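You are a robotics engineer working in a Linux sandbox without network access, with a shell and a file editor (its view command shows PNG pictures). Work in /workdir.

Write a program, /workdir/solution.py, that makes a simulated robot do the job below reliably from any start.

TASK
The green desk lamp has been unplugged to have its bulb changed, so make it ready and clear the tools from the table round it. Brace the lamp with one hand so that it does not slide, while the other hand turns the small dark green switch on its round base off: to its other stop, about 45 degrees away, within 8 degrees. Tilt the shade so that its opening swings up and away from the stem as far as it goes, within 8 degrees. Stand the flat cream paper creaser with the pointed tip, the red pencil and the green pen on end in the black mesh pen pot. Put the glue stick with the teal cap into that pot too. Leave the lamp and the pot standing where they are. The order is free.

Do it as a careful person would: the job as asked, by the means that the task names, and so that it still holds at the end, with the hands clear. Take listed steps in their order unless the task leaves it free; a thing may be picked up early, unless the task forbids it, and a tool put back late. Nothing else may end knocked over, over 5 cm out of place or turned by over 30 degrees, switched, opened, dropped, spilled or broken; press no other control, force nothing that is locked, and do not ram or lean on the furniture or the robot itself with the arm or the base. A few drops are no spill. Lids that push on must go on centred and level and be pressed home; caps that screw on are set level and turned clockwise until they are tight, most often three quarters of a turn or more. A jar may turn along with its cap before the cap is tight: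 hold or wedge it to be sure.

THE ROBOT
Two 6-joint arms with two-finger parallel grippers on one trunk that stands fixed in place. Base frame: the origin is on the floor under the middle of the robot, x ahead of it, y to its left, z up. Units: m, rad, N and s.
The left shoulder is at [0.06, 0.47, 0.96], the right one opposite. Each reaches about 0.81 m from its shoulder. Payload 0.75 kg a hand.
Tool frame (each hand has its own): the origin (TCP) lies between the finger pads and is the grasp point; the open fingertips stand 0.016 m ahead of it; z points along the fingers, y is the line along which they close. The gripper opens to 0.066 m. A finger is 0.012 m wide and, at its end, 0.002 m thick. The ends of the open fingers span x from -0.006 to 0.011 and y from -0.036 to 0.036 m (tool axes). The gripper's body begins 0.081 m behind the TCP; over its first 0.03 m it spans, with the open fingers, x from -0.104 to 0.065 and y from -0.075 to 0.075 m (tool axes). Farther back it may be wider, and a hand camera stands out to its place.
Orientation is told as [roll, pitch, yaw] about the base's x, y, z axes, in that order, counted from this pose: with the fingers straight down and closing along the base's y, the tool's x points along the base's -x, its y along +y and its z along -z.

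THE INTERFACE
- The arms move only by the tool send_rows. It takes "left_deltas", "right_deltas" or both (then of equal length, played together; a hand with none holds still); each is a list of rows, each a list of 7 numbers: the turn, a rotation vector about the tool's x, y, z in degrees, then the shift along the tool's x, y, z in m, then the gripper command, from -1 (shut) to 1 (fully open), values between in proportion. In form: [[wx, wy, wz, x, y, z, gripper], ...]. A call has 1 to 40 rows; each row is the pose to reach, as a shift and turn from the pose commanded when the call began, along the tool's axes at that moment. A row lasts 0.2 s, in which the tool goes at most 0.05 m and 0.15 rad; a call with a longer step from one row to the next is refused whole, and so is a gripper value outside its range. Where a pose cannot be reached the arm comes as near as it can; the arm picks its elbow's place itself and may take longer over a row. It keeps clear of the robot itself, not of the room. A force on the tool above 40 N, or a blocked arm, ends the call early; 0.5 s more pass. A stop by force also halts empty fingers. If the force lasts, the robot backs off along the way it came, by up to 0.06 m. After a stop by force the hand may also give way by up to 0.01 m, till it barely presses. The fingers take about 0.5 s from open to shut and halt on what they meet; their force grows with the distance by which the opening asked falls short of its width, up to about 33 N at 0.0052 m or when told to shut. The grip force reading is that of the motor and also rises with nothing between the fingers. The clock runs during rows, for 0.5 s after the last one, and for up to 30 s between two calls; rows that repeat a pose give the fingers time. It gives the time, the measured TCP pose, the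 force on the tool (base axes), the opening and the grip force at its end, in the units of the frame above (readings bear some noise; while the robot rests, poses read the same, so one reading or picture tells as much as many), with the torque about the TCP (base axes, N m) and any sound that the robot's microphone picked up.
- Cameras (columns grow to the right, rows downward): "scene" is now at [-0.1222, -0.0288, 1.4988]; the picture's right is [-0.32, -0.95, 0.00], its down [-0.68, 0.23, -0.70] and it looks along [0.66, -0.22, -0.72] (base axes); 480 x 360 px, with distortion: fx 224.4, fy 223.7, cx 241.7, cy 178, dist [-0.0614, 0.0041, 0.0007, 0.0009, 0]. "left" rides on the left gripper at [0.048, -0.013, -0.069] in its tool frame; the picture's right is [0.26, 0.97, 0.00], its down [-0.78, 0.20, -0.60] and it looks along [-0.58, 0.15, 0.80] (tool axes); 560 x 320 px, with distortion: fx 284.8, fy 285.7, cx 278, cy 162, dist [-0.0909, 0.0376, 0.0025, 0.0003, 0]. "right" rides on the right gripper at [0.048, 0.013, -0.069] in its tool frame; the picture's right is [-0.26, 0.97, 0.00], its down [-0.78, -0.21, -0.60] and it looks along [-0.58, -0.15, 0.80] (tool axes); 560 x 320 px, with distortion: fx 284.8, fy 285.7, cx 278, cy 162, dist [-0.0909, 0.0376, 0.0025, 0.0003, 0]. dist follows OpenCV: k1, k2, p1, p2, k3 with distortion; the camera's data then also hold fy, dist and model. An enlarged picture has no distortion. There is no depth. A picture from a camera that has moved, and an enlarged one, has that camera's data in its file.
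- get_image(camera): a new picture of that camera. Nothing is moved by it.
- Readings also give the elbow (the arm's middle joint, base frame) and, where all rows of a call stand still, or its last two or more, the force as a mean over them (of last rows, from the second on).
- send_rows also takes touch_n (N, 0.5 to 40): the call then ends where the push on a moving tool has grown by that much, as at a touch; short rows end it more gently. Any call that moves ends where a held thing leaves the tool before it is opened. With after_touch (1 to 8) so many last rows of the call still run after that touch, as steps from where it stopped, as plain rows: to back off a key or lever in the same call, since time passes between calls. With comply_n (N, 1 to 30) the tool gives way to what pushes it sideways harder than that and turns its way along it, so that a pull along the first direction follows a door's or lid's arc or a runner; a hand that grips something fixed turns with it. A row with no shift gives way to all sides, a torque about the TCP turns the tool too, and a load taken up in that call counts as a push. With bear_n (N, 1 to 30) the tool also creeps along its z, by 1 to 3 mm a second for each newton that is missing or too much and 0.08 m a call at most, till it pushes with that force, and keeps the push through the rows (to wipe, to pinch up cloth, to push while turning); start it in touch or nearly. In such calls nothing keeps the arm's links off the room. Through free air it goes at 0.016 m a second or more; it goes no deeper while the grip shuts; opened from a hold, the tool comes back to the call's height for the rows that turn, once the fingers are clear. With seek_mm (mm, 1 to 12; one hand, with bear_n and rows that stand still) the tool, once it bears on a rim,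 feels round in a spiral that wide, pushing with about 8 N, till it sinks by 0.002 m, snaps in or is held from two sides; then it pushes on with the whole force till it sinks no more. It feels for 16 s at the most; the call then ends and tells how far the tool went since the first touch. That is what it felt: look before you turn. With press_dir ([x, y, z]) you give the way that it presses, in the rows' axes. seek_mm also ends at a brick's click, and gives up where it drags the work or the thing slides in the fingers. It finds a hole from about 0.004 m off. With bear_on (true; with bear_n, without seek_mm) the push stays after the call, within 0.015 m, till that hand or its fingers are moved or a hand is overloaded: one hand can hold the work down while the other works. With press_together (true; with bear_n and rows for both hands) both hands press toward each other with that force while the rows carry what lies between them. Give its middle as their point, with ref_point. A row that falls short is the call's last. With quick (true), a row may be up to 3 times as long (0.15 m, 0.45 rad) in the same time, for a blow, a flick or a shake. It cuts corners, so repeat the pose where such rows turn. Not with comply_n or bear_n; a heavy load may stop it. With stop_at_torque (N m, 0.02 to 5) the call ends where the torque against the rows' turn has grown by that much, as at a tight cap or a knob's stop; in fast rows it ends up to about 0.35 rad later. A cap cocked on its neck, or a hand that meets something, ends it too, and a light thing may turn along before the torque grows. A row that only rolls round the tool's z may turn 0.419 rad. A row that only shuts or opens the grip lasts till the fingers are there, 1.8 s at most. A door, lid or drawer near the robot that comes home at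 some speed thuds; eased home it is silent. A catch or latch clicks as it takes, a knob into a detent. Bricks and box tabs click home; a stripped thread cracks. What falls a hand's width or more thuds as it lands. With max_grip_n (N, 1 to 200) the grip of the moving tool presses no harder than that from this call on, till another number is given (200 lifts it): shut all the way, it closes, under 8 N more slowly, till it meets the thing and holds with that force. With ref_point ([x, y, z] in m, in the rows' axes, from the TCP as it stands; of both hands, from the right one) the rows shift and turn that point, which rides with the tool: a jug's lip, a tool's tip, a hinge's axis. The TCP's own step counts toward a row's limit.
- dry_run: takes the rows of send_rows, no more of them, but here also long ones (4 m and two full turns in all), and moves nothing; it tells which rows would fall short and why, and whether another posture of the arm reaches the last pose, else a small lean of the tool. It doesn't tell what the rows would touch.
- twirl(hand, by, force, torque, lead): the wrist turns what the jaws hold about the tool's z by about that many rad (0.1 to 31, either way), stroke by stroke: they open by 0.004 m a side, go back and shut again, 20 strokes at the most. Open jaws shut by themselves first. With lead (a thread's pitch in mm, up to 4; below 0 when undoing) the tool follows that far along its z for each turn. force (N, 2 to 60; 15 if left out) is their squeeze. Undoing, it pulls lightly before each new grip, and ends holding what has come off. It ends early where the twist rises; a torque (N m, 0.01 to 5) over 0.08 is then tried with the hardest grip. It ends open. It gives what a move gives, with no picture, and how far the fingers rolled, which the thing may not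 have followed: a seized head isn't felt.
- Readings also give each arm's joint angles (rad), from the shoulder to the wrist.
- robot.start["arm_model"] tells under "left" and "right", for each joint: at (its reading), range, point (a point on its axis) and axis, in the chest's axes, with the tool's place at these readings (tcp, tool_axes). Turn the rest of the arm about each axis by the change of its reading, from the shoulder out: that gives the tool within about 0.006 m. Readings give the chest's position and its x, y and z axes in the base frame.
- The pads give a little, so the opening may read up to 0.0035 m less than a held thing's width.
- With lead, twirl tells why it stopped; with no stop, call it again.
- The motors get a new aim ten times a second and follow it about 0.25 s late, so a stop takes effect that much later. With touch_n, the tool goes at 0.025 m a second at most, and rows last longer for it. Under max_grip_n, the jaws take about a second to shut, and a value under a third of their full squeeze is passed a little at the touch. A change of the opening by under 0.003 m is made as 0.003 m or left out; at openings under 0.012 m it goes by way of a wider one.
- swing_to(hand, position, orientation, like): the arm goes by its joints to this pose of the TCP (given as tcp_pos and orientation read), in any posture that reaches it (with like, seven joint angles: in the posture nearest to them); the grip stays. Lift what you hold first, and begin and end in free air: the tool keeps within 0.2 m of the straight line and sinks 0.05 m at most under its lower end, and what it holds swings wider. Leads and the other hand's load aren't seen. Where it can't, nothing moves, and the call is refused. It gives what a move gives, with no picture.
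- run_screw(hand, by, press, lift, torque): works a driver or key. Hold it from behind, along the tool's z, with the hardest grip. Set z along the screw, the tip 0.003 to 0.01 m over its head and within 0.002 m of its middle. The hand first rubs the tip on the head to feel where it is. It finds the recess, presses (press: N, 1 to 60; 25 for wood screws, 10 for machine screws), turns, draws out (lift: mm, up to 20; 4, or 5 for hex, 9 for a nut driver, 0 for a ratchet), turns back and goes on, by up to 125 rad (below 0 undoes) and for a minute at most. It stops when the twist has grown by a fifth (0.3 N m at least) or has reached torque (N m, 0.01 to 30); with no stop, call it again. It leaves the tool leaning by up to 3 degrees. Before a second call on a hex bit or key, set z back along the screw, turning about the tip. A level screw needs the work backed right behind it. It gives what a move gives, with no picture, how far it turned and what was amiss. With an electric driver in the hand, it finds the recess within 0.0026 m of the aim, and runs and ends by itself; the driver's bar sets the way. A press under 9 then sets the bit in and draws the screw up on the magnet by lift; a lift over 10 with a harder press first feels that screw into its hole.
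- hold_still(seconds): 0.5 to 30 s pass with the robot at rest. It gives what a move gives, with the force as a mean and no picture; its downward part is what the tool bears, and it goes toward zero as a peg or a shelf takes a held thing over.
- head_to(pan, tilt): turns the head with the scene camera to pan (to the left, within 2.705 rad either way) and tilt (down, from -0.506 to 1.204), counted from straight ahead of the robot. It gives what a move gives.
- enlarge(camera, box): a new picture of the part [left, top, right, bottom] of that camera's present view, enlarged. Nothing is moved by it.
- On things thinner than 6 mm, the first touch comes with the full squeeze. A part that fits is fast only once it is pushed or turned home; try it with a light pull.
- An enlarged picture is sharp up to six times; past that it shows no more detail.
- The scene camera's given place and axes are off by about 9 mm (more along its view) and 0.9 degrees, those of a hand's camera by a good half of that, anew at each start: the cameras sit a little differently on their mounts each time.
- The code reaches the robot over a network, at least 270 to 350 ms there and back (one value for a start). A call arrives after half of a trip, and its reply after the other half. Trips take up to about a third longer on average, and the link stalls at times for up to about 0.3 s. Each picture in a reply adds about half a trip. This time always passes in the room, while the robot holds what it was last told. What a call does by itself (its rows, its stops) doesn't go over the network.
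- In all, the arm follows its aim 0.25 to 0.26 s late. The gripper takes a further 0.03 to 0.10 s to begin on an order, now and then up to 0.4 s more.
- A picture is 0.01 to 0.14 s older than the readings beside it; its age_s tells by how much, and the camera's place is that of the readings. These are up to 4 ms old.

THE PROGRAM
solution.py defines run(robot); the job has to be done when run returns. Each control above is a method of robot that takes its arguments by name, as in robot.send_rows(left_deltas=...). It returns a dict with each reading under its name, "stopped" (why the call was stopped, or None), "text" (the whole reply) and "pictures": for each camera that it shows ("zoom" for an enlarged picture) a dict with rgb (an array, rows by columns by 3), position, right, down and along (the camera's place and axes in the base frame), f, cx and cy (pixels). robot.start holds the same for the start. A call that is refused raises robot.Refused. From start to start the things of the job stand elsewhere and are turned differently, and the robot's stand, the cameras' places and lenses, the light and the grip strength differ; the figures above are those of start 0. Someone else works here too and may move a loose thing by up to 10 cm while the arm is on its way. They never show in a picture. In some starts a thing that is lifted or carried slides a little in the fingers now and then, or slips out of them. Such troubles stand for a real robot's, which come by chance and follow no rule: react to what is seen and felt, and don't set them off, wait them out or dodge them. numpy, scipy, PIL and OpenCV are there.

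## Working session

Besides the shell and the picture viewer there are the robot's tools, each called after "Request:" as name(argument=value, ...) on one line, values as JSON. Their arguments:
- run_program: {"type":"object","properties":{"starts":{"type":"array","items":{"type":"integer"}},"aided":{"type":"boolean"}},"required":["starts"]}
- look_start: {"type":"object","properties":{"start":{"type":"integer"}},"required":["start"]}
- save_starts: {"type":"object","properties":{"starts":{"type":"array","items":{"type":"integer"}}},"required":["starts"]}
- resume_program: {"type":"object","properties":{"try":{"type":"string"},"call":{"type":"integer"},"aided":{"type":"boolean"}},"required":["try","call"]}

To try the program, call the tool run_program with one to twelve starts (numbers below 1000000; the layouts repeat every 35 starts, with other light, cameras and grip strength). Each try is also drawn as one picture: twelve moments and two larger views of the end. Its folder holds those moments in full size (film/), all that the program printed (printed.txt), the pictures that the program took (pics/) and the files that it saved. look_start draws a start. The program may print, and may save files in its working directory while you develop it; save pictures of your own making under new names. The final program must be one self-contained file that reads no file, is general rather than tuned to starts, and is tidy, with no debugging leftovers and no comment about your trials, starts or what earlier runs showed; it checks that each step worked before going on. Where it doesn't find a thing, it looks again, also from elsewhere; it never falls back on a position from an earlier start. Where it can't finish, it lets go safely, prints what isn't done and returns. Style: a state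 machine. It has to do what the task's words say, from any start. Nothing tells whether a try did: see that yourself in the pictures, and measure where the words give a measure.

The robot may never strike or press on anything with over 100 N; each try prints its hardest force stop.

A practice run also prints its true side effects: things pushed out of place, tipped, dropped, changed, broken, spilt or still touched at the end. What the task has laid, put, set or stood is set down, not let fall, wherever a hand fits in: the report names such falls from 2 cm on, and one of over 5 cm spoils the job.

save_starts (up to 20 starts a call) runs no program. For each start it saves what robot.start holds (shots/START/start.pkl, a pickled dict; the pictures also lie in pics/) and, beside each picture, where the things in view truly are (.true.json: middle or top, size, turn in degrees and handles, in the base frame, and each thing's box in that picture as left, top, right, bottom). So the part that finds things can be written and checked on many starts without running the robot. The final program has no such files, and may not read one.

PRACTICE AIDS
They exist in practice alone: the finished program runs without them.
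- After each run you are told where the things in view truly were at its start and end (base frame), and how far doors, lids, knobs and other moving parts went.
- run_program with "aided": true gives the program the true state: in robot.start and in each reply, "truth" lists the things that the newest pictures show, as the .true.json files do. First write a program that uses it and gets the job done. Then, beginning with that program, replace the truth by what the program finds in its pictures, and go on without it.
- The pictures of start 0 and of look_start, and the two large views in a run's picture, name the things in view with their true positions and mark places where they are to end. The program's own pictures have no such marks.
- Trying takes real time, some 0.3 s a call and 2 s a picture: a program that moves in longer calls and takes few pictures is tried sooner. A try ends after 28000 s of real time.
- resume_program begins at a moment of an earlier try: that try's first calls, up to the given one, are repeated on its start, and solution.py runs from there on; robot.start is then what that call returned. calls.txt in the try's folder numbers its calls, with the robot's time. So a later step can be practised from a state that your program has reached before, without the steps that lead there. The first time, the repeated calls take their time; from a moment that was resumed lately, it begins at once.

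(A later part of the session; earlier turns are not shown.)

```bash
cd /workdir && cat src/40_planning.py src/50_arm.py
```

```text
# ---------------------------------------------------------------- keeping clear

# No way may have less than the least gap. One that runs into a doubt counts as having a gap between the two.
LEAST_GAP, DOUBT_GAP = 0.002, 0.003
PLATFORM_FRONT, PLATFORM_TOP = 0.17, 0.835


def finger_balls(opening):
    """Balls (x, y, z, radius in tool axes) that fill the two fingers."""
    rows = ((14, 2, (0.5, 6.5)), (7, 3, (-2, 8)), (-1, 4.5, (-4, 9.5)), (-11, 6.5, (-6, 11)),
            (-23, 9, (-9, 12)), (-36, 11, (-13, 15)), (-51, 12, (-19, 0, 19)), (-68, 12, (-11, 11)))
    one = np.array([(x, r, z, r) for z, r, xs in rows for x in xs]) / 1000 + [0, opening / 2, 0, 0]
    return np.r_[one, one * [1, -1, 1, 1]]


def finger_solids(opening):
    """Corners of two wedges that cover the fingers with a little to spare."""
    sections = np.array([(18, -4, 10, 4), (-20, -20, 18, 21), (-58, -35, 33, 28)]) / 1000
    sections = np.concatenate([np.linspace(a, b, 6) for a, b in zip(sections, sections[1:])])
    wedge = np.array([(x, opening / 2 + y, z) for z, back, front, thick in sections for x in (back, front)
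                      for y in (-0.0025, thick)])
    return np.array([wedge, wedge * [1, -1, 1]])


def body_balls(side):
    """Balls that cover the rail, the two camera housings and the wrist with a little to spare."""
    rail = [(x, y, -88, 15) for x in (-12, 12) for y in np.linspace(-62, 62, 7)]
    housing = [(x, y, z, 19) for x, z in ((-77, -124), (-102, -113)) for y in (-12, 12)] + [(-48, 0, -130, 16)]
    camera = [(53, -13 * side, -82, 16), (33, -13 * side, -86, 9)]
    wrist = [(-6, 0, -120, 34), (0, 0, -160, 36), (0, 0, -200, 38)]
    return (np.array(rail + housing + camera + wrist) + [0, 0, 0, 3]) / 1000


def hand_balls(side, opening):
    return np.r_[finger_balls(opening), body_balls(side)]


def arm_balls(side, q, carried):
    """Centres and radii of the balls of a whole arm; carried are those that ride on the tool."""
    tcp, axes, elbow, forearm = forward(side, q)
    hand = tcp[:, None] + carried[:, :3] @ np.swapaxes(axes, 1, 2)
    lower = elbow[:, None] + np.linspace(0, 0.26, 7)[:, None] * forearm[:, None, :, 2]
    upper = elbow[:, None] + np.array([0.2, 0.4, 0.6])[:, None] * (shoulder(side) - elbow)[:, None]
    radii = np.r_[carried[:, 3], [0.05, 0.043, 0.041, 0.045, 0.055, 0.055, 0.047], [0.065] * 3]
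    return np.concatenate([hand, lower, upper], 1), radii


def corner_distance(a, b):
    """Signed distance from a square corner, given the distances from its two faces."""
    return np.hypot(np.maximum(a, 0), np.maximum(b, 0)) + np.minimum(np.maximum(a, b), 0)


def cone_distance(start, end, start_radius, end_radius, points):
    """Signed distance of points from a solid cone with flat ends."""
    size = length(end - start)
    offset = points - start
    along = offset @ ((end - start) / size)
    radial = np.sqrt(np.maximum(np.einsum("...i,...i", offset, offset) - along ** 2, 0))
    flare = (end_radius - start_radius) / size
    side = (radial - start_radius - flare * np.clip(along, 0, size)) / np.hypot(1, flare)
    return corner_distance(side, np.maximum(-along, along - size))


def solids(cones):
    """Distance functions of cones."""
    return [partial(cone_distance, *cone) for cone in cones]


def table_distance(points):
    return points[..., 2] - TABLE


def platform_distance(points):
    return corner_distance(points[..., 0] - PLATFORM_FRONT, points[..., 2] - PLATFORM_TOP)


def balls_distance(centres, radii, points):
    squares = (points ** 2).sum(-1)[..., None] - 2 * points @ centres.T + (centres ** 2).sum(-1)
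    return (np.sqrt(np.maximum(squares, 0)) - radii).min(-1)


class Space:
    """The room that one arm has to move in.

    Obstacles, targets and doubts are distance functions. The working balls among the carried
    ones may touch the targets. Doubts, and the postures at which the arm has been stopped,
    are kept clear of where that can be done.
    """

    def __init__(self, side, carried, obstacles, targets, doubts, stops, working):
        self.side, self.carried, self.obstacles, self.targets, self.doubts = side, carried, obstacles, targets, doubts
        self.stops, self.working = stops, np.flatnonzero(working)

    def clearance(self, q):
        q = np.asarray(q)
        flat = q.reshape(-1, 6)
        gaps = [self.batch(flat[k:k + 400]) for k in range(0, len(flat), 400)]
        return np.concatenate(gaps or [np.zeros(0)]).reshape(q.shape[:-1])

    def batch(self, q):
        centres, radii = arm_balls(self.side, q, self.carried)

        def nearest(distances):
            return np.min([distance(centres) for distance in distances] + [np.ones(centres.shape[:2])], 0) - radii

        target, doubt = nearest(self.targets), nearest(self.doubts)
        target[:, self.working] = 1.0
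        hand = len(self.carried)
        own = length(centres[:, :hand] - shoulder(self.side) + 0.04 * UP) - radii[:hand] - 0.11
        for stop in self.stops:
            doubt = np.minimum(doubt, travel(q, stop)[:, None] - 0.03)
        doubt = np.maximum(doubt, DOUBT_GAP + 0.02 * doubt)
        things = np.min([nearest(self.obstacles), target, doubt], (0, 2))
        return np.min([things, own.min(-1), wrist_room(self.side, q)], 0)

    def route(self, start, goal, risk=None, margin=0.025):
        """Waypoints from start to goal that keep the margin, or as much of it as the two ends allow."""
        ends = np.array([start, goal])
        at_ends = self.clearance(ends)

        def passable(a, b):
            q = np.linspace(a, b, 2 + int(travel(a, b) / 0.012))
            needed = np.min([gap - 0.003 + 0.1 * travel(q, end) for gap, end in zip(at_ends, ends)], 0)
            return np.all(self.clearance(q) > np.minimum(margin, needed))

        path = ends if passable(start, goal) else explore(start, goal, passable)
        return improve(path, passable, risk) if risk and travel(start, goal) > 0.08 else path


def explore(start, goal, passable):
    """A passable path, found by growing a tree from each end till the two meet."""
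    rng = np.random.default_rng(0)
    trees = [[(start,)], [(goal,)]]
    for attempt in range(1500):
        own, other = trees[attempt % 2], trees[1 - attempt % 2]
        aim = start + rng.uniform() * (goal - start) + rng.normal(size=6) * [0.3, 0.4, 0.4, 0.5, 0.5, 0.5]
        aim = np.clip(aim, JOINT_LOW, JOINT_HIGH)
        branch = min(own, key=lambda path: travel(path[-1], aim))
        aim = branch[-1] + (aim - branch[-1]) * min(1, rng.uniform(0.05, 0.3) / travel(branch[-1], aim))
        if not passable(branch[-1], aim):
            continue
        own.append(branch + (aim,))
        link = min(other, key=lambda path: travel(path[-1], aim))
        if passable(aim, link[-1]):
            path = list(own[-1] + link[::-1])[::1 - 2 * (attempt % 2)]
            short = [0]
            while short[-1] < len(path) - 1:
                short.append(next(k for k in range(len(path) - 1, short[-1], -1)
                                  if k == short[-1] + 1 or passable(path[short[-1]], path[k])))
            return np.array([path[k] for k in short])
    raise Trouble("there is no clear way for the arm")


def improve(path, passable, risk):
    """Bend a passable path so that it gets shorter and keeps to postures of little risk."""
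    def cost(a, b, c):
        return travel([a, b], [b, c]) @ (1 + risk(np.linspace([a, b], [b, c], 7)).mean(0))

    rng = np.random.default_rng(0)
    path = np.insert(path, np.arange(1, len(path)), (path[1:] + path[:-1]) / 2, 0)
    for k in rng.integers(1, len(path) - 1, 250 * (len(path) - 2)):
        before, old, after = path[k - 1:k + 2]
        new = old + rng.uniform(0, 0.4) * ((before + after) / 2 - old) + rng.uniform(0, 0.15) * rng.normal(size=6)
        new = np.clip(new, JOINT_LOW, JOINT_HIGH)
        better = cost(before, new, after) < cost(before, old, after) - 0.002
        if better and passable(before, new) and passable(new, after):
            path[k] = new
    return path


def travel(a, b):
    """About how far the hand's parts go between two postures."""
    return length((np.asarray(a) - b) * [0.55, 0.55, 0.42, 0.18, 0.22, 0.12])


def solve_line(side, tcps, axes):
    """Joint angles along rows of poses (..., n), and the least room that they leave to the limits."""
    q, room = inverse(side, tcps, np.broadcast_to(axes, tcps.shape + (3,)))
    smooth = np.abs(np.diff(q, axis=-2)).max((-1, -2), initial=0) < 1.0
    return q, np.where(smooth, room.min(-1), -1.0)


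def merit(room, gap):
    """How good a way is, from the room to the joints' limits and the gap to the surroundings."""
    good = (room > 0.02) & (gap > LEAST_GAP)
    ease = np.sqrt(ramp(room, 0, 0.3)) + 2 * np.sqrt(ramp(gap, LEAST_GAP, 0.02))
    return np.where(good, ease - 4 * np.sqrt(ramp(gap, DOUBT_GAP, LEAST_GAP)), -np.inf)


def judge(side, tcps, axes, spaces, bonus=0.0, most=1500):
    """Joint angles and merit of many ways, each a few poses (ways, poses, 3) with a space for each pose."""
    q, room = solve_line(side, tcps, axes)
    hope = merit(room, 1.0) + bonus
    alive = np.argsort(-hope)[:min(most, np.isfinite(hope).sum())]
    gap = np.zeros(len(q))
    gap[alive] = 1.0
    for k, space in reversed(list(enumerate(spaces))):
        gap[alive] = np.minimum(gap[alive], space.clearance(q[alive, k]))
        alive = alive[gap[alive] > LEAST_GAP]
    return q, merit(room, gap) + bonus


# ---------------------------------------------------------------- moving

class Servo:
    """Learns how far from its command each joint comes to rest: its sag, less the friction in its way."""

    # For each joint, in mrad: the offset, the sag per N m of load, the friction, and the friction per N m.
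    EXPECTED = [(0, 0, 2.5, 0), (-3.4, 2.9, 10.8, 1.2), (0, 0, 8.5, 0), (0, 20, 4, 0), (0, 5, 6, 0), (0, 0, 6, 0)]
    SPREAD = [(2, 0, 1, 0), (3, 0.5, 2, 0.3), (2, 0.7, 2, 0), (5, 15, 2, 0), (2, 6, 2, 0), (4, 0, 2, 0)]
    DRIFT = [(3, 0, 1, 0), (4, 0, 2, 0), (4, 0, 1.5, 0), (9, 0, 1.5, 0), (4, 0, 1.5, 0), (8, 0, 1.5, 0)]

    def __init__(self, side):
        self.side, self.terms = side, np.array(self.EXPECTED) / 1000
        self.doubt = self.variances(self.SPREAD)

    @staticmethod
    def variances(spreads):
        return np.eye(4) * (np.array(spreads)[:, None] / 1000) ** 2

    def factors(self, q, direction):
        load = np.r_[0, joint_loads(self.side, q), 0]
        return np.c_[np.ones(6), load, -direction, -direction * np.abs(load)]

    def offset(self, q, direction):
        return (self.factors(q, direction) * self.terms).sum(1)

    def learn(self, q, direction, offset, distance):
        """A Kalman step for the joints that have just moved."""
        self.doubt += self.variances(self.DRIFT) * (0.02 + distance)
        factors = self.factors(q, direction) * np.abs(direction)[:, None]
        link = np.einsum("jab,jb->ja", self.doubt, factors)
        gain = link / ((link * factors).sum(1, keepdims=True) + 0.0012 ** 2)
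        self.terms += gain * np.clip(offset - self.offset(q, direction), -0.015, 0.015)[:, None]
        self.doubt -= gain[:, :, None] * link[:, None]


class Arm:
    """One arm, moved in calibrated joint angles with its sag and friction allowed for."""

    def __init__(self, rig, name):
        self.rig, self.name, self.side = rig, name, SIDES[name]
        self.servo = Servo(self.side)
        self.command, self.grip = self.read_joints(), 1.0
        self.way_out, self.stops, self.anchored = [], [], False

    def read_joints(self):
        return np.delete(np.array(self.rig.state[self.name + "_joint angles"], float), 2)

    def joints(self):
        q = self.read_joints()
        return q + self.rig.calibration.joint_errors(self.side, q)

    def pose(self):
        return forward(self.side, self.joints())[:2]

    def opening(self):
        return self.rig.state[self.name + "_opening"]

    def force(self):
        return self.rig.state[self.name + "_ft_force"]

    def balls(self):
        centres, radii = arm_balls(self.side, self.joints()[None], hand_balls(self.side, self.opening()))
        return centres[0], radii

    def distance(self):
        """The distance function of this arm as it stands, with a margin."""
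        centres, radii = self.balls()
        return partial(balls_distance, centres, radii + 0.012)

    def follow(self, waypoints, speed=0.2, free=True):
        """Go through waypoints, easing in and out, and let the joints relax there.

        Free means that the arm touches nothing, so that the servo can learn from the move.
        """
        waypoints = np.array(waypoints)
        marks = np.r_[0, np.cumsum(travel(waypoints[1:], waypoints[:-1]) + 1e-9)]
        count = int(np.ceil(1.5 * marks[-1] / (0.2 * speed)))
        ease = np.linspace(0, 1, count + 2)[1:]
        path = np.stack([np.interp(marks[-1] * ease ** 2 * (3 - 2 * ease), marks, q) for q in waypoints.T], -1)
        commands, turning_point, direction = [], waypoints[0], np.zeros(6)
        for q in path:
            moved = np.abs(q - turning_point) > 0.002
            direction = np.where(moved, np.sign(q - turning_point), direction)
            turning_point = np.where(moved, q, turning_point)
            commands.append(self.command_for(q, direction))
        self.send(commands + [commands[-1], commands[-1], self.command_for(path[-1], 0.25 * direction)])
        if free and travel(path[-1], HOME) > 0.1:
            self.servo.learn(path[-1], direction, self.read_joints() - commands[-1], marks[-1])

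    def command_for(self, q, direction):
        return q - self.rig.calibration.joint_errors(self.side, q) - self.servo.offset(q, direction)

    def send(self, commands):
        """Play joint commands as rows of tool poses."""
        fine = []
        for a, b in zip([self.command] + commands[:-1], commands):
            (p, q), (r, s) = forward(self.side, [a, b])[:2]
            steps = max(length(q - p) / 0.045, length(turn_vector(r.T @ s)) / 0.135, 1e-3)
            fine.extend(np.linspace(a, b, 1 + int(np.ceil(steps)))[1:])
        for k in range(0, len(fine), 40):
            origin, origin_axes = forward(self.side, self.command)[:2]
            tcps, axes = forward(self.side, fine[k:k + 40])[:2]
            rows = np.c_[np.degrees(turn_vector(origin_axes.T @ axes)), (tcps - origin) @ origin_axes,
                         np.full(len(tcps), self.grip)]
            reply = self.rig.call("send_rows", **{self.name + "_deltas": rows.tolist()})
            self.command = fine[k:k + 40][-1]
            if reply["stopped"] or "out of reach" in reply["text"]:
                self.command, self.anchored = self.command_for(self.joints(), np.zeros(6)), False
                reason = reply["stopped"] or "out of reach"
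                if "held thing" not in reason:
                    self.stops.append(self.joints())
                raise Trouble(f"the {self.name} arm was stopped: {reason}")

    def anchor(self):
        """Command the home pose outright, so that the rows count from a known pose."""
        tcp, axes = forward(self.side, HOME)[:2]
        reply = self.rig.call("swing_to", hand=self.name, position=tcp.tolist(), like=np.insert(HOME, 2, 0).tolist(),
                              orientation=Rotation.from_matrix(axes @ FINGERS_DOWN).as_euler("xyz").tolist())
        self.anchored = not reply["stopped"]
        self.command = HOME if self.anchored else self.command_for(self.joints(), np.zeros(6))

    def settle(self, goal, tolerance=0.0015):
        """Nudge the arm until the tool rests at this posture."""
        for _ in range(3):
            if length(self.pose()[0] - forward(self.side, goal)[0]) < tolerance:
                break
            self.follow([self.joints(), goal])

    def line(self, tcp, axes=None, speed=0.08, settle=False, free=True):
        """Move the tool straight to a pose."""
        start, start_axes = self.pose()
        axes = start_axes if axes is None else axes
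        share = np.linspace(0, 1, 9)[:, None]
        q, room = solve_line(self.side, start + share * (tcp - start),
                             start_axes @ turn(share * turn_vector(start_axes.T @ axes)))
        if room < -0.06:
            raise Trouble(f"the {self.name} arm can't go that way")
        self.follow(q, speed, free)
        if settle:
            self.settle(q[-1])

    def press_along(self, postures, speed=0.03):
        """Go through postures against a resistance, adding to each aim what the arm lags by, within bounds."""
        aim, lag = self.joints(), 0
        for q in postures:
            self.follow([aim, q + lag], speed, free=False)
            aim = q + lag
            lag = (aim - self.joints()) * min(1, 0.022 / travel(aim, self.joints()))

    def holds(self):
        return self.grip == -1 and self.opening() > EMPTY

    def back_off(self):
        """Take the noted way out from among the things."""
        while self.way_out:
            self.line(self.pose()[0] + self.way_out.pop(0), free=False)

    def set_opening(self, opening):
        self.grip = float(np.clip(2 * opening / MAX_OPENING - 1, -1, 1))
        self.send([self.command] * 4)


class Rig:
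    """The robot with its latest readings, its cameras and their calibration."""

    def __init__(self, robot):
        self.robot, self.state = robot, robot.start
        self.calibration = Calibration()
        self.arms = {name: Arm(self, name) for name in SIDES}
        self.overview, self.table = None, None
        for name, side in SIDES.items():
            picture = robot.start["pictures"][name]
            axes = Rotation.from_euler("xyz", robot.start[name + "_orientation"]).as_matrix() @ FINGERS_DOWN
            self.calibration.mount[side] = (axes.T @ (picture["position"] - np.array(robot.start[name + "_tcp_pos"])),
                                            axes.T @ camera_axes(picture))

    def call(self, control, **arguments):
        try:
            reply = getattr(self.robot, control)(**arguments)
        except self.robot.Refused as refusal:
            raise Trouble(f"{control} was refused: {refusal}") from refusal
        if "clock" in reply:
            self.state = reply
        return reply

    def picture(self, camera):
        return self.call("get_image", camera=camera)["pictures"][camera]

    def arm_solids(self, arms):
        corners = unit(np.array(combinations(*[[-1, 0, 1]] * 3)).T + 1e-9)
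        return [centre + 1.05 * radius * corners for arm in arms for centre, radius in zip(*arm.balls())]

    def close_up(self, points, least=84):
        """An enlarged scene picture that holds these points."""
        view = self.calibration.scene_view(self.overview)
        pixels = view.project(np.reshape(points, (-1, 3)))
        width = min(max(least, *(np.ptp(pixels, axis=0) * [1, 4 / 3])), view.size[0])
        half = np.array([width / 2, width * 3 / 8])
        middle = np.clip((pixels.min(0) + pixels.max(0)) / 2, half, view.size - half)
        box = np.round(np.r_[middle - half, middle + half]).astype(int).tolist()
        picture = self.call("enlarge", camera="scene", box=box)["pictures"]["zoom"]
        return self.calibration.scene_view(picture).hide(self.arm_solids(self.arms.values()))

    def tiles(self, xs, ys):
        """Enlarged pictures of the table between these lines."""
        return [self.close_up([(x, y, TABLE) for x in depth for y in (width[0] - 0.015, width[1] + 0.015)])
                for depth in zip(xs, xs[1:]) for width in zip(ys, ys[1:])]

    def map_table(self):
        self.call("head_to", pan=0.0, tilt=0.85)
        self.overview = self.picture("scene")
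        self.table = TableMap(self.tiles([0.19, 0.44, 0.8], [-0.53, -0.26, 0.01, 0.28, 0.55]))

    def hand_look(self, arm):
        """A hand picture; where it shows enough of the table, it also refines the calibration."""
        picture, q = self.picture(arm.name), arm.read_joints()
        clear = View(picture, *self.calibration.camera_in_tool(arm.side)).hide(finger_solids(arm.opening())).clear
        self.calibration.register(arm.side, q, picture, clear, self.table, self.overview)
        others = [other for other in self.arms.values() if other is not arm]
        return View(picture, *self.calibration.hand_pose(arm.side, q), clear).hide(self.arm_solids(others))
```

```bash
cd /workdir && cat src/60_plans.py; cat dev/n.sh; ls runs | tail -5; ls runs/* | tail -20
```

```text
# ---------------------------------------------------------------- planning the steps

ATTITUDES = np.r_[leaning(0.0, 0.0, np.radians(np.arange(0, 360, 15))),
                  leaning(*np.radians(combinations(np.arange(0, 360, 15), np.arange(15, 106, 15),
                                                   np.arange(0, 360, 22.5))))]
YAWS = np.radians(np.arange(0, 360, 20))
# The shut fingers' ends, finely, for working out where they touch a thing.
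PUSHER = np.array([(3.5 - 0.08 * depth + way * (3 - 0.09 * depth), 0, 16 - depth, 1.6 + 0.38 * depth)
                   for depth in np.arange(1.5, 28, 2.5) for way in (-1, 1)]) / 1000
# Where along the part to push, how far the aim may be off, how far to go past the stop,
# and pairs of an offset along the hinge and how far the fingers reach past the aim.
PUSHES = {"switch": (0.029, 0.0035, np.radians(9), [(0, 0.002), (0, 0.011)]),
          "shade": (0.085, 0.007, np.radians(4), [(offset, 0.002) for offset in (-0.03, -0.015, 0, 0.015, 0.03)])}
# How far back the hand waits.
HOVER = 0.055
# By how much the fingers are wider than a thing when they come, when they come where room is short, and when they go.
COMING, SQUEEZING_IN, GOING = 0.021, 0.008, 0.014


class Plan(SimpleNamespace):
    """A way for one arm: at least the arm, joint angles q of its main poses, and its merit."""


def best_plans(arm, q, merits, count=1, **more):
    """The best few ways that differ from each other."""
    order, plans = np.argsort(-merits)[:np.isfinite(merits).sum()], []
    while len(order) and len(plans) < count:
        k = order[0]
        plans.append(Plan(arm=arm, q=q[k], merit=merits[k], **{name: values[k] for name, values in more.items()}))
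        order = order[travel(q[order, -1], q[k, -1]) > 0.06]
    return plans


def best_of(plans, failure):
    if not plans:
        raise Trouble(failure)
    return max(plans, key=lambda plan: plan.merit)


def hand_for(grip, centre, tool_axes):
    """The hand's pose that has a tool at this pose, raised if the fingertips would be in the table."""
    axes = tool_axes @ np.swapaxes(grip[1], -1, -2)
    tcp = centre - np.einsum("...ij,...j->...i", axes, grip[0])
    lowest = tcp[..., 2] + (axes[..., 2, :] @ FINGERTIP_CORNERS.T).min(-1)
    return tcp + np.multiply.outer(np.maximum(TABLE - lowest, 0), UP), axes


class Desk:
    """What is known of the things on the table, and the plans that follow from it."""

    def __init__(self, rig):
        self.rig, self.arms = rig, list(rig.arms.values())
        self.lamp, self.pot, self.tools = Lamp(), Pot(), the_tools()
        self.table, self.clutter = None, None
        # Points that are known to be on the table, and the cells of its map where a hand's camera has seen bare wood.
        self.footholds, self.bare = np.zeros((0, 3)), False

    def other(self, arm):
        return self.arms[1 - self.arms.index(arm)]

    def tool_cones(self, place, but=None):
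        return [cone for tool in self.tools if tool.place == place and tool is not but for cone in tool.cones()]

    def note_surroundings(self, hand_views):
        """Keep what the first pictures tell of the table and of the things that are no part of the job."""
        tools = self.tool_cones("table")
        known = self.lamp.cones() + self.pot.cones() + tools
        self.clutter = Clutter([self.table] + hand_views, known, self.lamp.frame()[0])
        self.footholds = np.array([end for cone in known for end in cone[:2] if end[2] < TABLE + 0.015])
        for image, seen in (view.resample(self.table.points) for view in hand_views):
            self.bare = self.bare | (seen & wooden(image, warmth=1.55))
        background = self.table.unmasked().hide([cone_corners(*cone) for cone in grown(tools, 0.008)])
        for tool in self.tools:
            tool.background = background if tool.place else None

    def space(self, arm, opening=None, tool=None, grip=None, lamp=None, targets=(), touching=False, alone=False):
        """The room for an arm. A tool is left out of it, and is carried if its pose in the grip is given.

        If touching, the fingertips and that tool may touch the table; they may always touch the targets.
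        If alone, the other arm will be out of the way. Till the clutter is known, all things get a wide berth,
        and a wider one till the cameras are calibrated.
        """
        hand = hand_balls(arm.side, arm.opening() if opening is None else opening)
        carried = hand if grip is None else np.r_[hand, tool.balls(*grip)]
        cones = (self.lamp.cones() if lamp is None else lamp) + self.tool_cones("table", tool)
        if not self.clutter:
            cones = grown(cones, 0.04 if all(self.rig.calibration.matches.values()) else 0.1)
        obstacles = solids(cones) + [self.pot.wall_distance, platform_distance]
        obstacles += [self.other(arm).distance()] * (not alone) + [table_distance] * (not touching)
        doubts = solids(self.tool_cones("pot", tool))
        doubts += [self.clutter.distance if self.clutter else lambda points: points[..., 2] - TABLE - Clutter.HEIGHT]
        working = np.r_[hand[:, 2] > -0.015, np.ones(len(carried) - len(hand), bool)]
        targets = solids(targets) + [table_distance] * touching
        return Space(arm.side, carried, obstacles, targets, doubts, arm.stops, working)

    def plan_look(self, arm, target, distance, direction):
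        """A posture from which the hand's camera sees a point, about along a direction."""
        position, lens_axes = self.rig.calibration.camera_in_tool(arm.side)
        rays = ATTITUDES @ lens_axes @ unit([0.0, -0.2, 1])
        tcps = target - distance * rays - ATTITUDES @ position
        strain = travel(inverse(arm.side, tcps, ATTITUDES)[0], HOME)
        bonus = 5 * rays @ unit(direction) - strain
        q, merits = judge(arm.side, tcps[:, None], ATTITUDES[:, None], [self.space(arm, MAX_OPENING)], bonus, 400)
        return best_of(best_plans(arm, q, merits), "there is no place to look from")

    def hidden(self, arm, q, points):
        """The share of these points that the arm in each posture hides from the scene camera."""
        centres, radii = arm_balls(arm.side, q, body_balls(arm.side))
        offsets = centres - self.rig.table.position
        along = offsets @ unit(points - self.rig.table.position).T
        return (length(offsets)[..., None] ** 2 - along ** 2 < radii[:, None] ** 2).any(1).mean(1)

    # The lamp

    def brace_plans(self, arm, part):
        """Ways to take the stem between the fingers, out of the part's way: low for the switch, high for the shade."""
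        origin, lamp_axes = self.lamp.frame()
        heights, towards, tilt, roll = combinations(np.arange(0.08, 0.24, 0.025), np.radians(np.arange(0, 360, 12)),
                                                    np.radians([50, 60, 70, 80, 90]), [0, np.pi])
        stem = np.stack([np.interp(1000 * heights, Lamp.STEM[:, 2], column) for column in Lamp.STEM.T], -1) / 1000
        axes = leaning(towards, tilt, roll)
        tcps = origin + stem @ lamp_axes.T - axes @ [0.0035, 0, 0.002]
        tcps = np.stack([tcps - back * axes[..., 2] for back in (HOVER, HOVER / 2, 0)], 1)
        swept = [cone for angle in np.linspace(0, self.lamp.angles[part], 3, endpoint=False)
                 for cone in self.lamp.part_cones(part, angle)]
        space = self.space(arm, 0.045, lamp=self.lamp.cones() + swept)
        q, merits = judge(arm.side, tcps, axes[:, None], [space] * 3, {"switch": -6, "shade": 8}[part] * heights)
        return best_plans(arm, q, merits, 40, tcps=tcps, axes=axes)

    def touch_points(self, part, angle, axes, offsets, overlaps):
        """TCPs at which shut fingers, coming from behind, just touch a part at an angle; and the way they push."""
        pivot, part_axes = self.lamp.part_frame(part, angle)
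        hinge = self.lamp.hinge(part)
        way = unit(np.cross(part_axes[:, 2], hinge))
        aims = pivot + PUSHES[part][0] * part_axes[:, 2] + offsets @ [hinge, np.cross(hinge, way)]
        tcps = aims - axes @ FINGERTIP + overlaps[:, None] * axes[..., 2] - 0.08 * way
        tips, surfaces = PUSHER[:, :3] @ np.swapaxes(axes, 1, 2), solids(self.lamp.part_cones(part, angle))
        for _ in range(12):
            gap = np.min([surface(tcps[:, None] + tips) - PUSHER[:, 3] for surface in surfaces], (0, 2))
            tcps = tcps + gap[:, None] * way
        return tcps, way

    def push_path(self, part, axes, offsets, overlaps, count):
        """TCPs from a hover to just behind a part, and on with it to its stop."""
        angles = np.linspace(self.lamp.angles[part], -PUSHES[part][2], count)
        touches, ways = zip(*[self.touch_points(part, angle, axes, offsets, overlaps) for angle in angles])
        behind = touches[0] - 2 * PUSHES[part][1] * ways[0]
        return np.stack([behind - HOVER * axes[..., 2], behind, *touches], 1), angles

    def push_plans(self, arm, part):
        """Ways to push a part to its stop that meet it squarely and forgive a small error of aim."""
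        reach, error, _, aims = PUSHES[part]
        pivot, part_axes = self.lamp.part_frame(part)
        attitudes = ATTITUDES[inverse(arm.side, pivot + reach * part_axes[:, 2], ATTITUDES)[1] > -0.15]
        attitude, aim = combinations(np.arange(len(attitudes)), np.arange(len(aims)))
        axes, offsets, overlaps = attitudes[attitude], np.array(aims)[aim] * [1, 0], np.array(aims)[aim, 1]
        tcps, angles = self.push_path(part, axes, offsets, overlaps, 3)
        other_part = "shade" if part == "switch" else "switch"
        rest = self.lamp.base_cones() + self.lamp.stem_cones() + self.lamp.part_cones(other_part)
        spaces = [self.space(arm, 0.0, lamp=rest, targets=self.lamp.part_cones(part, angle))
                  for angle in np.r_[angles[[0, 0]], angles]]
        q, merits = judge(arm.side, tcps, axes[:, None], spaces, most=4000)
        alive = np.flatnonzero(np.isfinite(merits))
        slopes = []
        for k, angle in enumerate(angles):
            for miss in error * np.array([(1, 0), (-1, 0), (0, 1), (0, -1)]):
                moved, way = self.touch_points(part, angle, axes[alive], offsets[alive] + miss, overlaps[alive])
                slopes.append(np.abs((moved - tcps[alive, k + 2]) @ way) / error)
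        merits[alive] -= np.where(np.max(slopes, 0) < 2, 1.5 * np.max(slopes, 0) + 2.5 * np.mean(slopes, 0), np.inf)
        return best_plans(arm, q, merits, 25, axes=axes, offsets=offsets, overlaps=overlaps)

    def plan_braced_push(self, part):
        """A way for one arm to hold the lamp and one for the other to push the part."""
        pairs = []
        for arm in self.arms:
            holder = self.other(arm)
            pushes = self.push_plans(arm, part)
            for brace in self.brace_plans(holder, part) if pushes else []:
                centres, radii = arm_balls(holder.side, brace.q[-1:], hand_balls(holder.side, 0.012))
                for push in pushes:
                    balls = arm_balls(arm.side, push.q, hand_balls(arm.side, 0.0))
                    gap = (balls_distance(centres[0], radii, balls[0]) - balls[1]).min() - 0.012
                    if gap > LEAST_GAP:
                        pairs.append(Plan(brace=brace, push=push,
                                          merit=0.6 * brace.merit + push.merit + merit(1.0, gap)))
        return best_of(pairs, f"the hands can't get at the {part} together")

    # The tools

    def grips(self, tool):
        """Poses in the hand that a tool can be taken with as it stands or lies, and a bonus for each."""
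        centre, axes = (part[0] for part in tool.resting(np.zeros((1, 3)), tool.upright()))
        if tool.upright():
            towards, tilt, roll = combinations(np.radians(np.arange(0, 360, 15)), np.radians([0, 15, 30]), [0, np.pi])
            hand_axes = leaning(towards, tilt, roll)
            tcps = centre + (tool.length - tool.width) / 2 * UP - hand_axes @ [0.0035, 0, 0.008]
        else:
            hold, tilt, roll = combinations(tool.holds, np.radians([-45, -30, -15, 0, 15, 30, 45]), [0, np.pi])
            hand_axes = leaning(0 * tilt, tilt, roll)
            tcps = centre + np.outer(hold, [1, 0, 0]) - hand_axes @ PADS
            tcps[:, 2] = TABLE + max(0.0, tool.thickness / 2 - 0.007) - (hand_axes[:, 2] @ FINGERTIP_CORNERS.T).min(1)
        return relative(tcps, hand_axes, centre, axes), -0.5 * np.abs(tilt)

    def table_ways(self, arm, tool, grip, centre, tool_axes, bonus, slack=COMING):
        """Ways from a hover down to a tool on the table and up with it, for many grips or for many poses."""
        tcps, axes = hand_for(grip, centre, tool_axes)
        back = -HOVER * axes[..., 2]
        tcps = np.stack([tcps + back, tcps + back / 2, tcps, tcps + 0.03 * UP, tcps + 0.06 * UP], 1)
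        spaces = [self.space(arm, tool.width + slack, tool, touching=True, alone=True)] * 3
        spaces += [self.space(arm, tool.width, tool, alone=True)] * 2
        return judge(arm.side, tcps, axes[:, None], spaces, bonus)

    def plan_lift(self, arm, tool, grip):
        """Steps that take a gripped tool up, first sideways if the cord hangs over it or the table's edge is near."""
        tcp, axes = arm.pose()
        slides = np.r_[[np.zeros(3)], ring(0.005 * UP, 0.02, 8), ring(0.005 * UP, 0.04, 8)]
        tcps = tcp + slides[:, None] * np.c_[[0.6, 1, 1, 1, 1]] + np.outer([0, 0, 0.02, 0.04, 0.06], UP)
        space = self.space(arm, None, tool, grip, touching=True)
        q, merits = judge(arm.side, tcps, axes, [space] * 5, -18 * length(slides))
        best = np.argmax(merits - 0.3 * self.drop_risk(arm, grip, q[:, -1]))
        return [slides[best], 0.055 * UP] if best else [0.06 * UP]

    def mouth_gap(self, tool, feet, upward, across):
        """By how much a tool's foot, coming down to these places, misses the rim and the tops of the pot's tools."""
        edges = feet + np.multiply.outer([-0.5, 0, 0.5], (tool.width - tool.thickness) * across)

        def miss(point):
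            return length(edges + upward * (point[2] - feet[:, 2:]) / upward[:, 2:] - point)

        gaps = [Pot.MOUTH - miss(self.pot.centre + Pot.HEIGHT * UP)]
        gaps += [miss(other.end(1)) - other.thickness / 2 for other in self.tools if other.place == "pot"]
        return np.min(gaps, (0, 1)) - tool.thickness / 2

    def insert_plans(self, arm, tool, grip, finely=False, drop=0.005, near=None):
        """The best way to lower a held tool into the pot, the end that is farther from the fingers first."""
        down = grip[1][:, 0] * np.sign((grip[0] - PADS) @ grip[1][:, 0])
        foot = grip[0] + tool.length / 2 * down
        rings = ((0.0, 1), (0.009, 6), (0.018, 12), (0.025, 12)) if finely else ((0.0, 1), (0.018, 6))
        places = np.concatenate([ring(0, radius, count) for radius, count in rings])
        leans = np.r_[[np.eye(3)], turn(ring(0, 0.16, 6))] if finely else np.eye(3)[None]
        place, lean, spin = combinations(np.arange(len(places)), np.arange(len(leans)),
                                         np.radians(np.arange(0, 360, 15)))
        axes = leans[lean] @ about_z(spin) @ Rotation.align_vectors(-UP, down)[0].as_matrix()
        feet, upward = self.pot.centre + places[place] + (Pot.FLOOR + drop) * UP, leans[lean][..., 2]
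        heights = np.array([Pot.HEIGHT + 0.022, Pot.HEIGHT - 0.016 - drop, 0.04, 0])
        tcps = (feet - axes @ foot)[:, None] + heights[:, None] * upward[:, None]
        tcps = np.concatenate([tcps, tcps[:, -1:], tcps[:, -1:] + 0.04 * unit(UP - axes[:, None, :, 2])], 1)
        hovers = inverse(arm.side, tcps[:, 0], axes)[0]
        watched = np.concatenate([ring(self.pot.centre + z * UP, 0.03, 4) for z in (0.02, 0.1, 0.15)])
        bonus = -2 * self.hidden(arm, hovers, watched)
        if tool.stands:
            bonus += 1.6 * ramp(length(places[place]), 0, 0.018) - 1.0 - 0.5 * (lean > 0)
        else:
            bonus += 2 * (upward * axes[..., 2])[:, :2].sum(1)
            bonus -= 5 * ramp(self.mouth_gap(tool, feet, upward, axes @ grip[1][:, 1]), 0.012, 0) ** 2
        if near is not None:
            bonus -= 6 * travel(hovers, near)
        spaces = [self.space(arm, tool.width, tool, grip, touching=True)] * 4
        spaces += [self.space(arm, tool.width + GOING, tool)] * 2
        q, merits = judge(arm.side, tcps, axes[:, None], spaces, bonus, 1200)
        return best_plans(arm, q, merits - 30 * drop, tcps=tcps, axes=axes, feet=feet, upward=upward)

    def gentlest_insert(self, arm, tool, grip, **options):
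        """Ways into the pot that set the tool on its floor, or else as near to it as the fingers can get."""
        for drop in (0.005, 0.017, 0.035)[:1 + 2 * tool.stands]:
            plans = self.insert_plans(arm, tool, grip, drop=drop, **options)
            if plans:
                break
        return plans

    def inward(self, points):
        """How far points are behind the table's front edge, which is only known to be before where things have lain."""
        ahead = points[..., None, :] - self.footholds
        return (ahead[..., 0] - 0.06 * np.abs(ahead[..., 1])).max(-1) + 0.015

    def drop_risk(self, arm, grip, q):
        """How bad it would be to lose a held tool in these postures: best is low and well behind the table's edge."""
        tcp, axes, _, _ = forward(arm.side, q)
        centre = tcp + axes @ grip[0]
        return 8 * ramp(self.inward(centre), 0.13, 0.0) ** 2 + 2 * ramp(centre[..., 2] - TABLE, 0.08, 0.3)

    def free_poses(self, tool):
        """Poses for a tool on bare wood, with a bonus for plain view and for room to the edge and to other things."""
        trials = np.array(combinations(np.arange(0.24, 0.66, 0.025), np.arange(-0.4, 0.42, 0.025), YAWS)).T
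        centres, axes = tool.resting(trials, tool.upright())
        points = centres[:, None] + np.linspace(-0.5, 0.5, 7)[:, None] * tool.length * axes[:, None, :, 0]
        cells = tuple(np.moveaxis(self.table.cell(points), -1, 0))
        own = self.table.unmasked().hide([cone_corners(*cone) for cone in grown(tool.cones(), 0.008)])
        in_view = self.table.wood | (own.clear == 0)
        bare = cv2.morphologyEx((in_view | self.bare).astype(np.uint8), cv2.MORPH_CLOSE, np.ones((7, 7), np.uint8))
        others = solids(self.lamp.cones() + self.pot.cones() + self.tool_cones("table", tool))
        room = [PIXEL * cv2.distanceTransform(bare, cv2.DIST_L2, 3)[cells], self.inward(points)]
        room += [distance(points) for distance in others]
        room = np.min(room, (0, 2)) - tool.width / 2
        bonus = 25 * (np.minimum(room, 0.05) - 0.05) - 2 * (1 - in_view[cells].mean(1))
        return centres[room > 0.012], axes[room > 0.012], bonus[room > 0.012]

    def plan_put_down(self, arm, tool, grip, takers=()):
        """A way to lay a held tool down: nearby, or where one of the takers (arm, grip, merit) can go on with it."""
        centres, axes, bonus = self.free_poses(tool)
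        if takers:
            onward = np.max([self.table_ways(taker, tool, its_grip, centres, axes, bonus)[1] + worth
                             for taker, its_grip, worth in takers], 0)
            bonus = onward.reshape(-1, len(YAWS)).max(1).repeat(len(YAWS)) if tool.upright() else onward
        else:
            bonus = bonus - 5 * length(centres - arm.pose()[0])
        q, merits = self.table_ways(arm, tool, grip, centres, axes, bonus)
        return best_plans(arm, q, merits, centre=centres, tool_axes=axes)

    def plan_grasp(self, tool):
        """A grasp from which the tool can go into the pot; its takers are those who do that if this arm can't."""
        (grip_centres, grip_axes), bonus = self.grips(tool)
        grips = list(zip(grip_centres, grip_axes))
        direct, grasps, takers = [], [], []
        for arm in self.arms:
            known = {}
            worth = np.full(len(grips), -np.inf)
            for k, grip in enumerate(grips if length(self.pot.centre - shoulder(arm.side)) < 0.85 else []):
                key = tuple(np.round(np.r_[500 * grip[0], 20 * grip[1][:, 0]]).astype(int))
                if key not in known:
                    known[key] = max([plan.merit for plan in self.gentlest_insert(arm, tool, grip)], default=-np.inf)
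                worth[k] = known[key]
            for slack, cost in ((COMING, 0), (SQUEEZING_IN, 2.5)):
                q, merits = self.table_ways(arm, tool, (grip_centres, grip_axes), tool.centre, tool.axes,
                                            bonus - cost, slack)
                more = {"grip": grips, "opening": [tool.width + slack] * len(grips), "takers": [()] * len(grips)}
                direct += best_plans(arm, q, merits + worth, **more)
                grasps += best_plans(arm, q, merits, 3, **more)
            best_by_tilt = [np.where(bonus == level, worth, -np.inf).argmax()
                            for level in np.unique(bonus[np.isfinite(worth)])]
            takers += [(arm, grips[k], worth[k] + bonus[k]) for k in best_by_tilt]
        if takers and max([plan.merit for plan in direct], default=0) < 3:
            for grasp in sorted(grasps, key=lambda plan: -plan.merit)[:6]:
                direct += [Plan(**dict(vars(grasp), takers=takers, merit=min(grasp.merit, 3) + put.merit - 7.5))
                           for put in self.plan_put_down(grasp.arm, tool, grasp.grip, takers)]
        return best_of(direct, f"there is no way to get the {tool.name} into the pot")
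#!/bin/bash
# notes of run $1 between calls $2 and $3
awk -v a=$2 -v b=$3 '{n=substr($1,2)+0; if(n>=a&&n<=b)print}' /workdir/runs/$1/notes.txt | grep -v -e ' lamp True' -e 'measure shade' ${4:+-e "$4"} | sed 's/  */ /g' | cut -c1-150
031_start278
031_start279
032_start275
033_start271
033_start275

runs/033_start271:
calls.txt
film
film.png
log.pkl
notes.txt
pics
printed.txt
solution.py

runs/033_start275:
calls.txt
film
film.png
log.pkl
notes.txt
pics
printed.txt
solution.py
```

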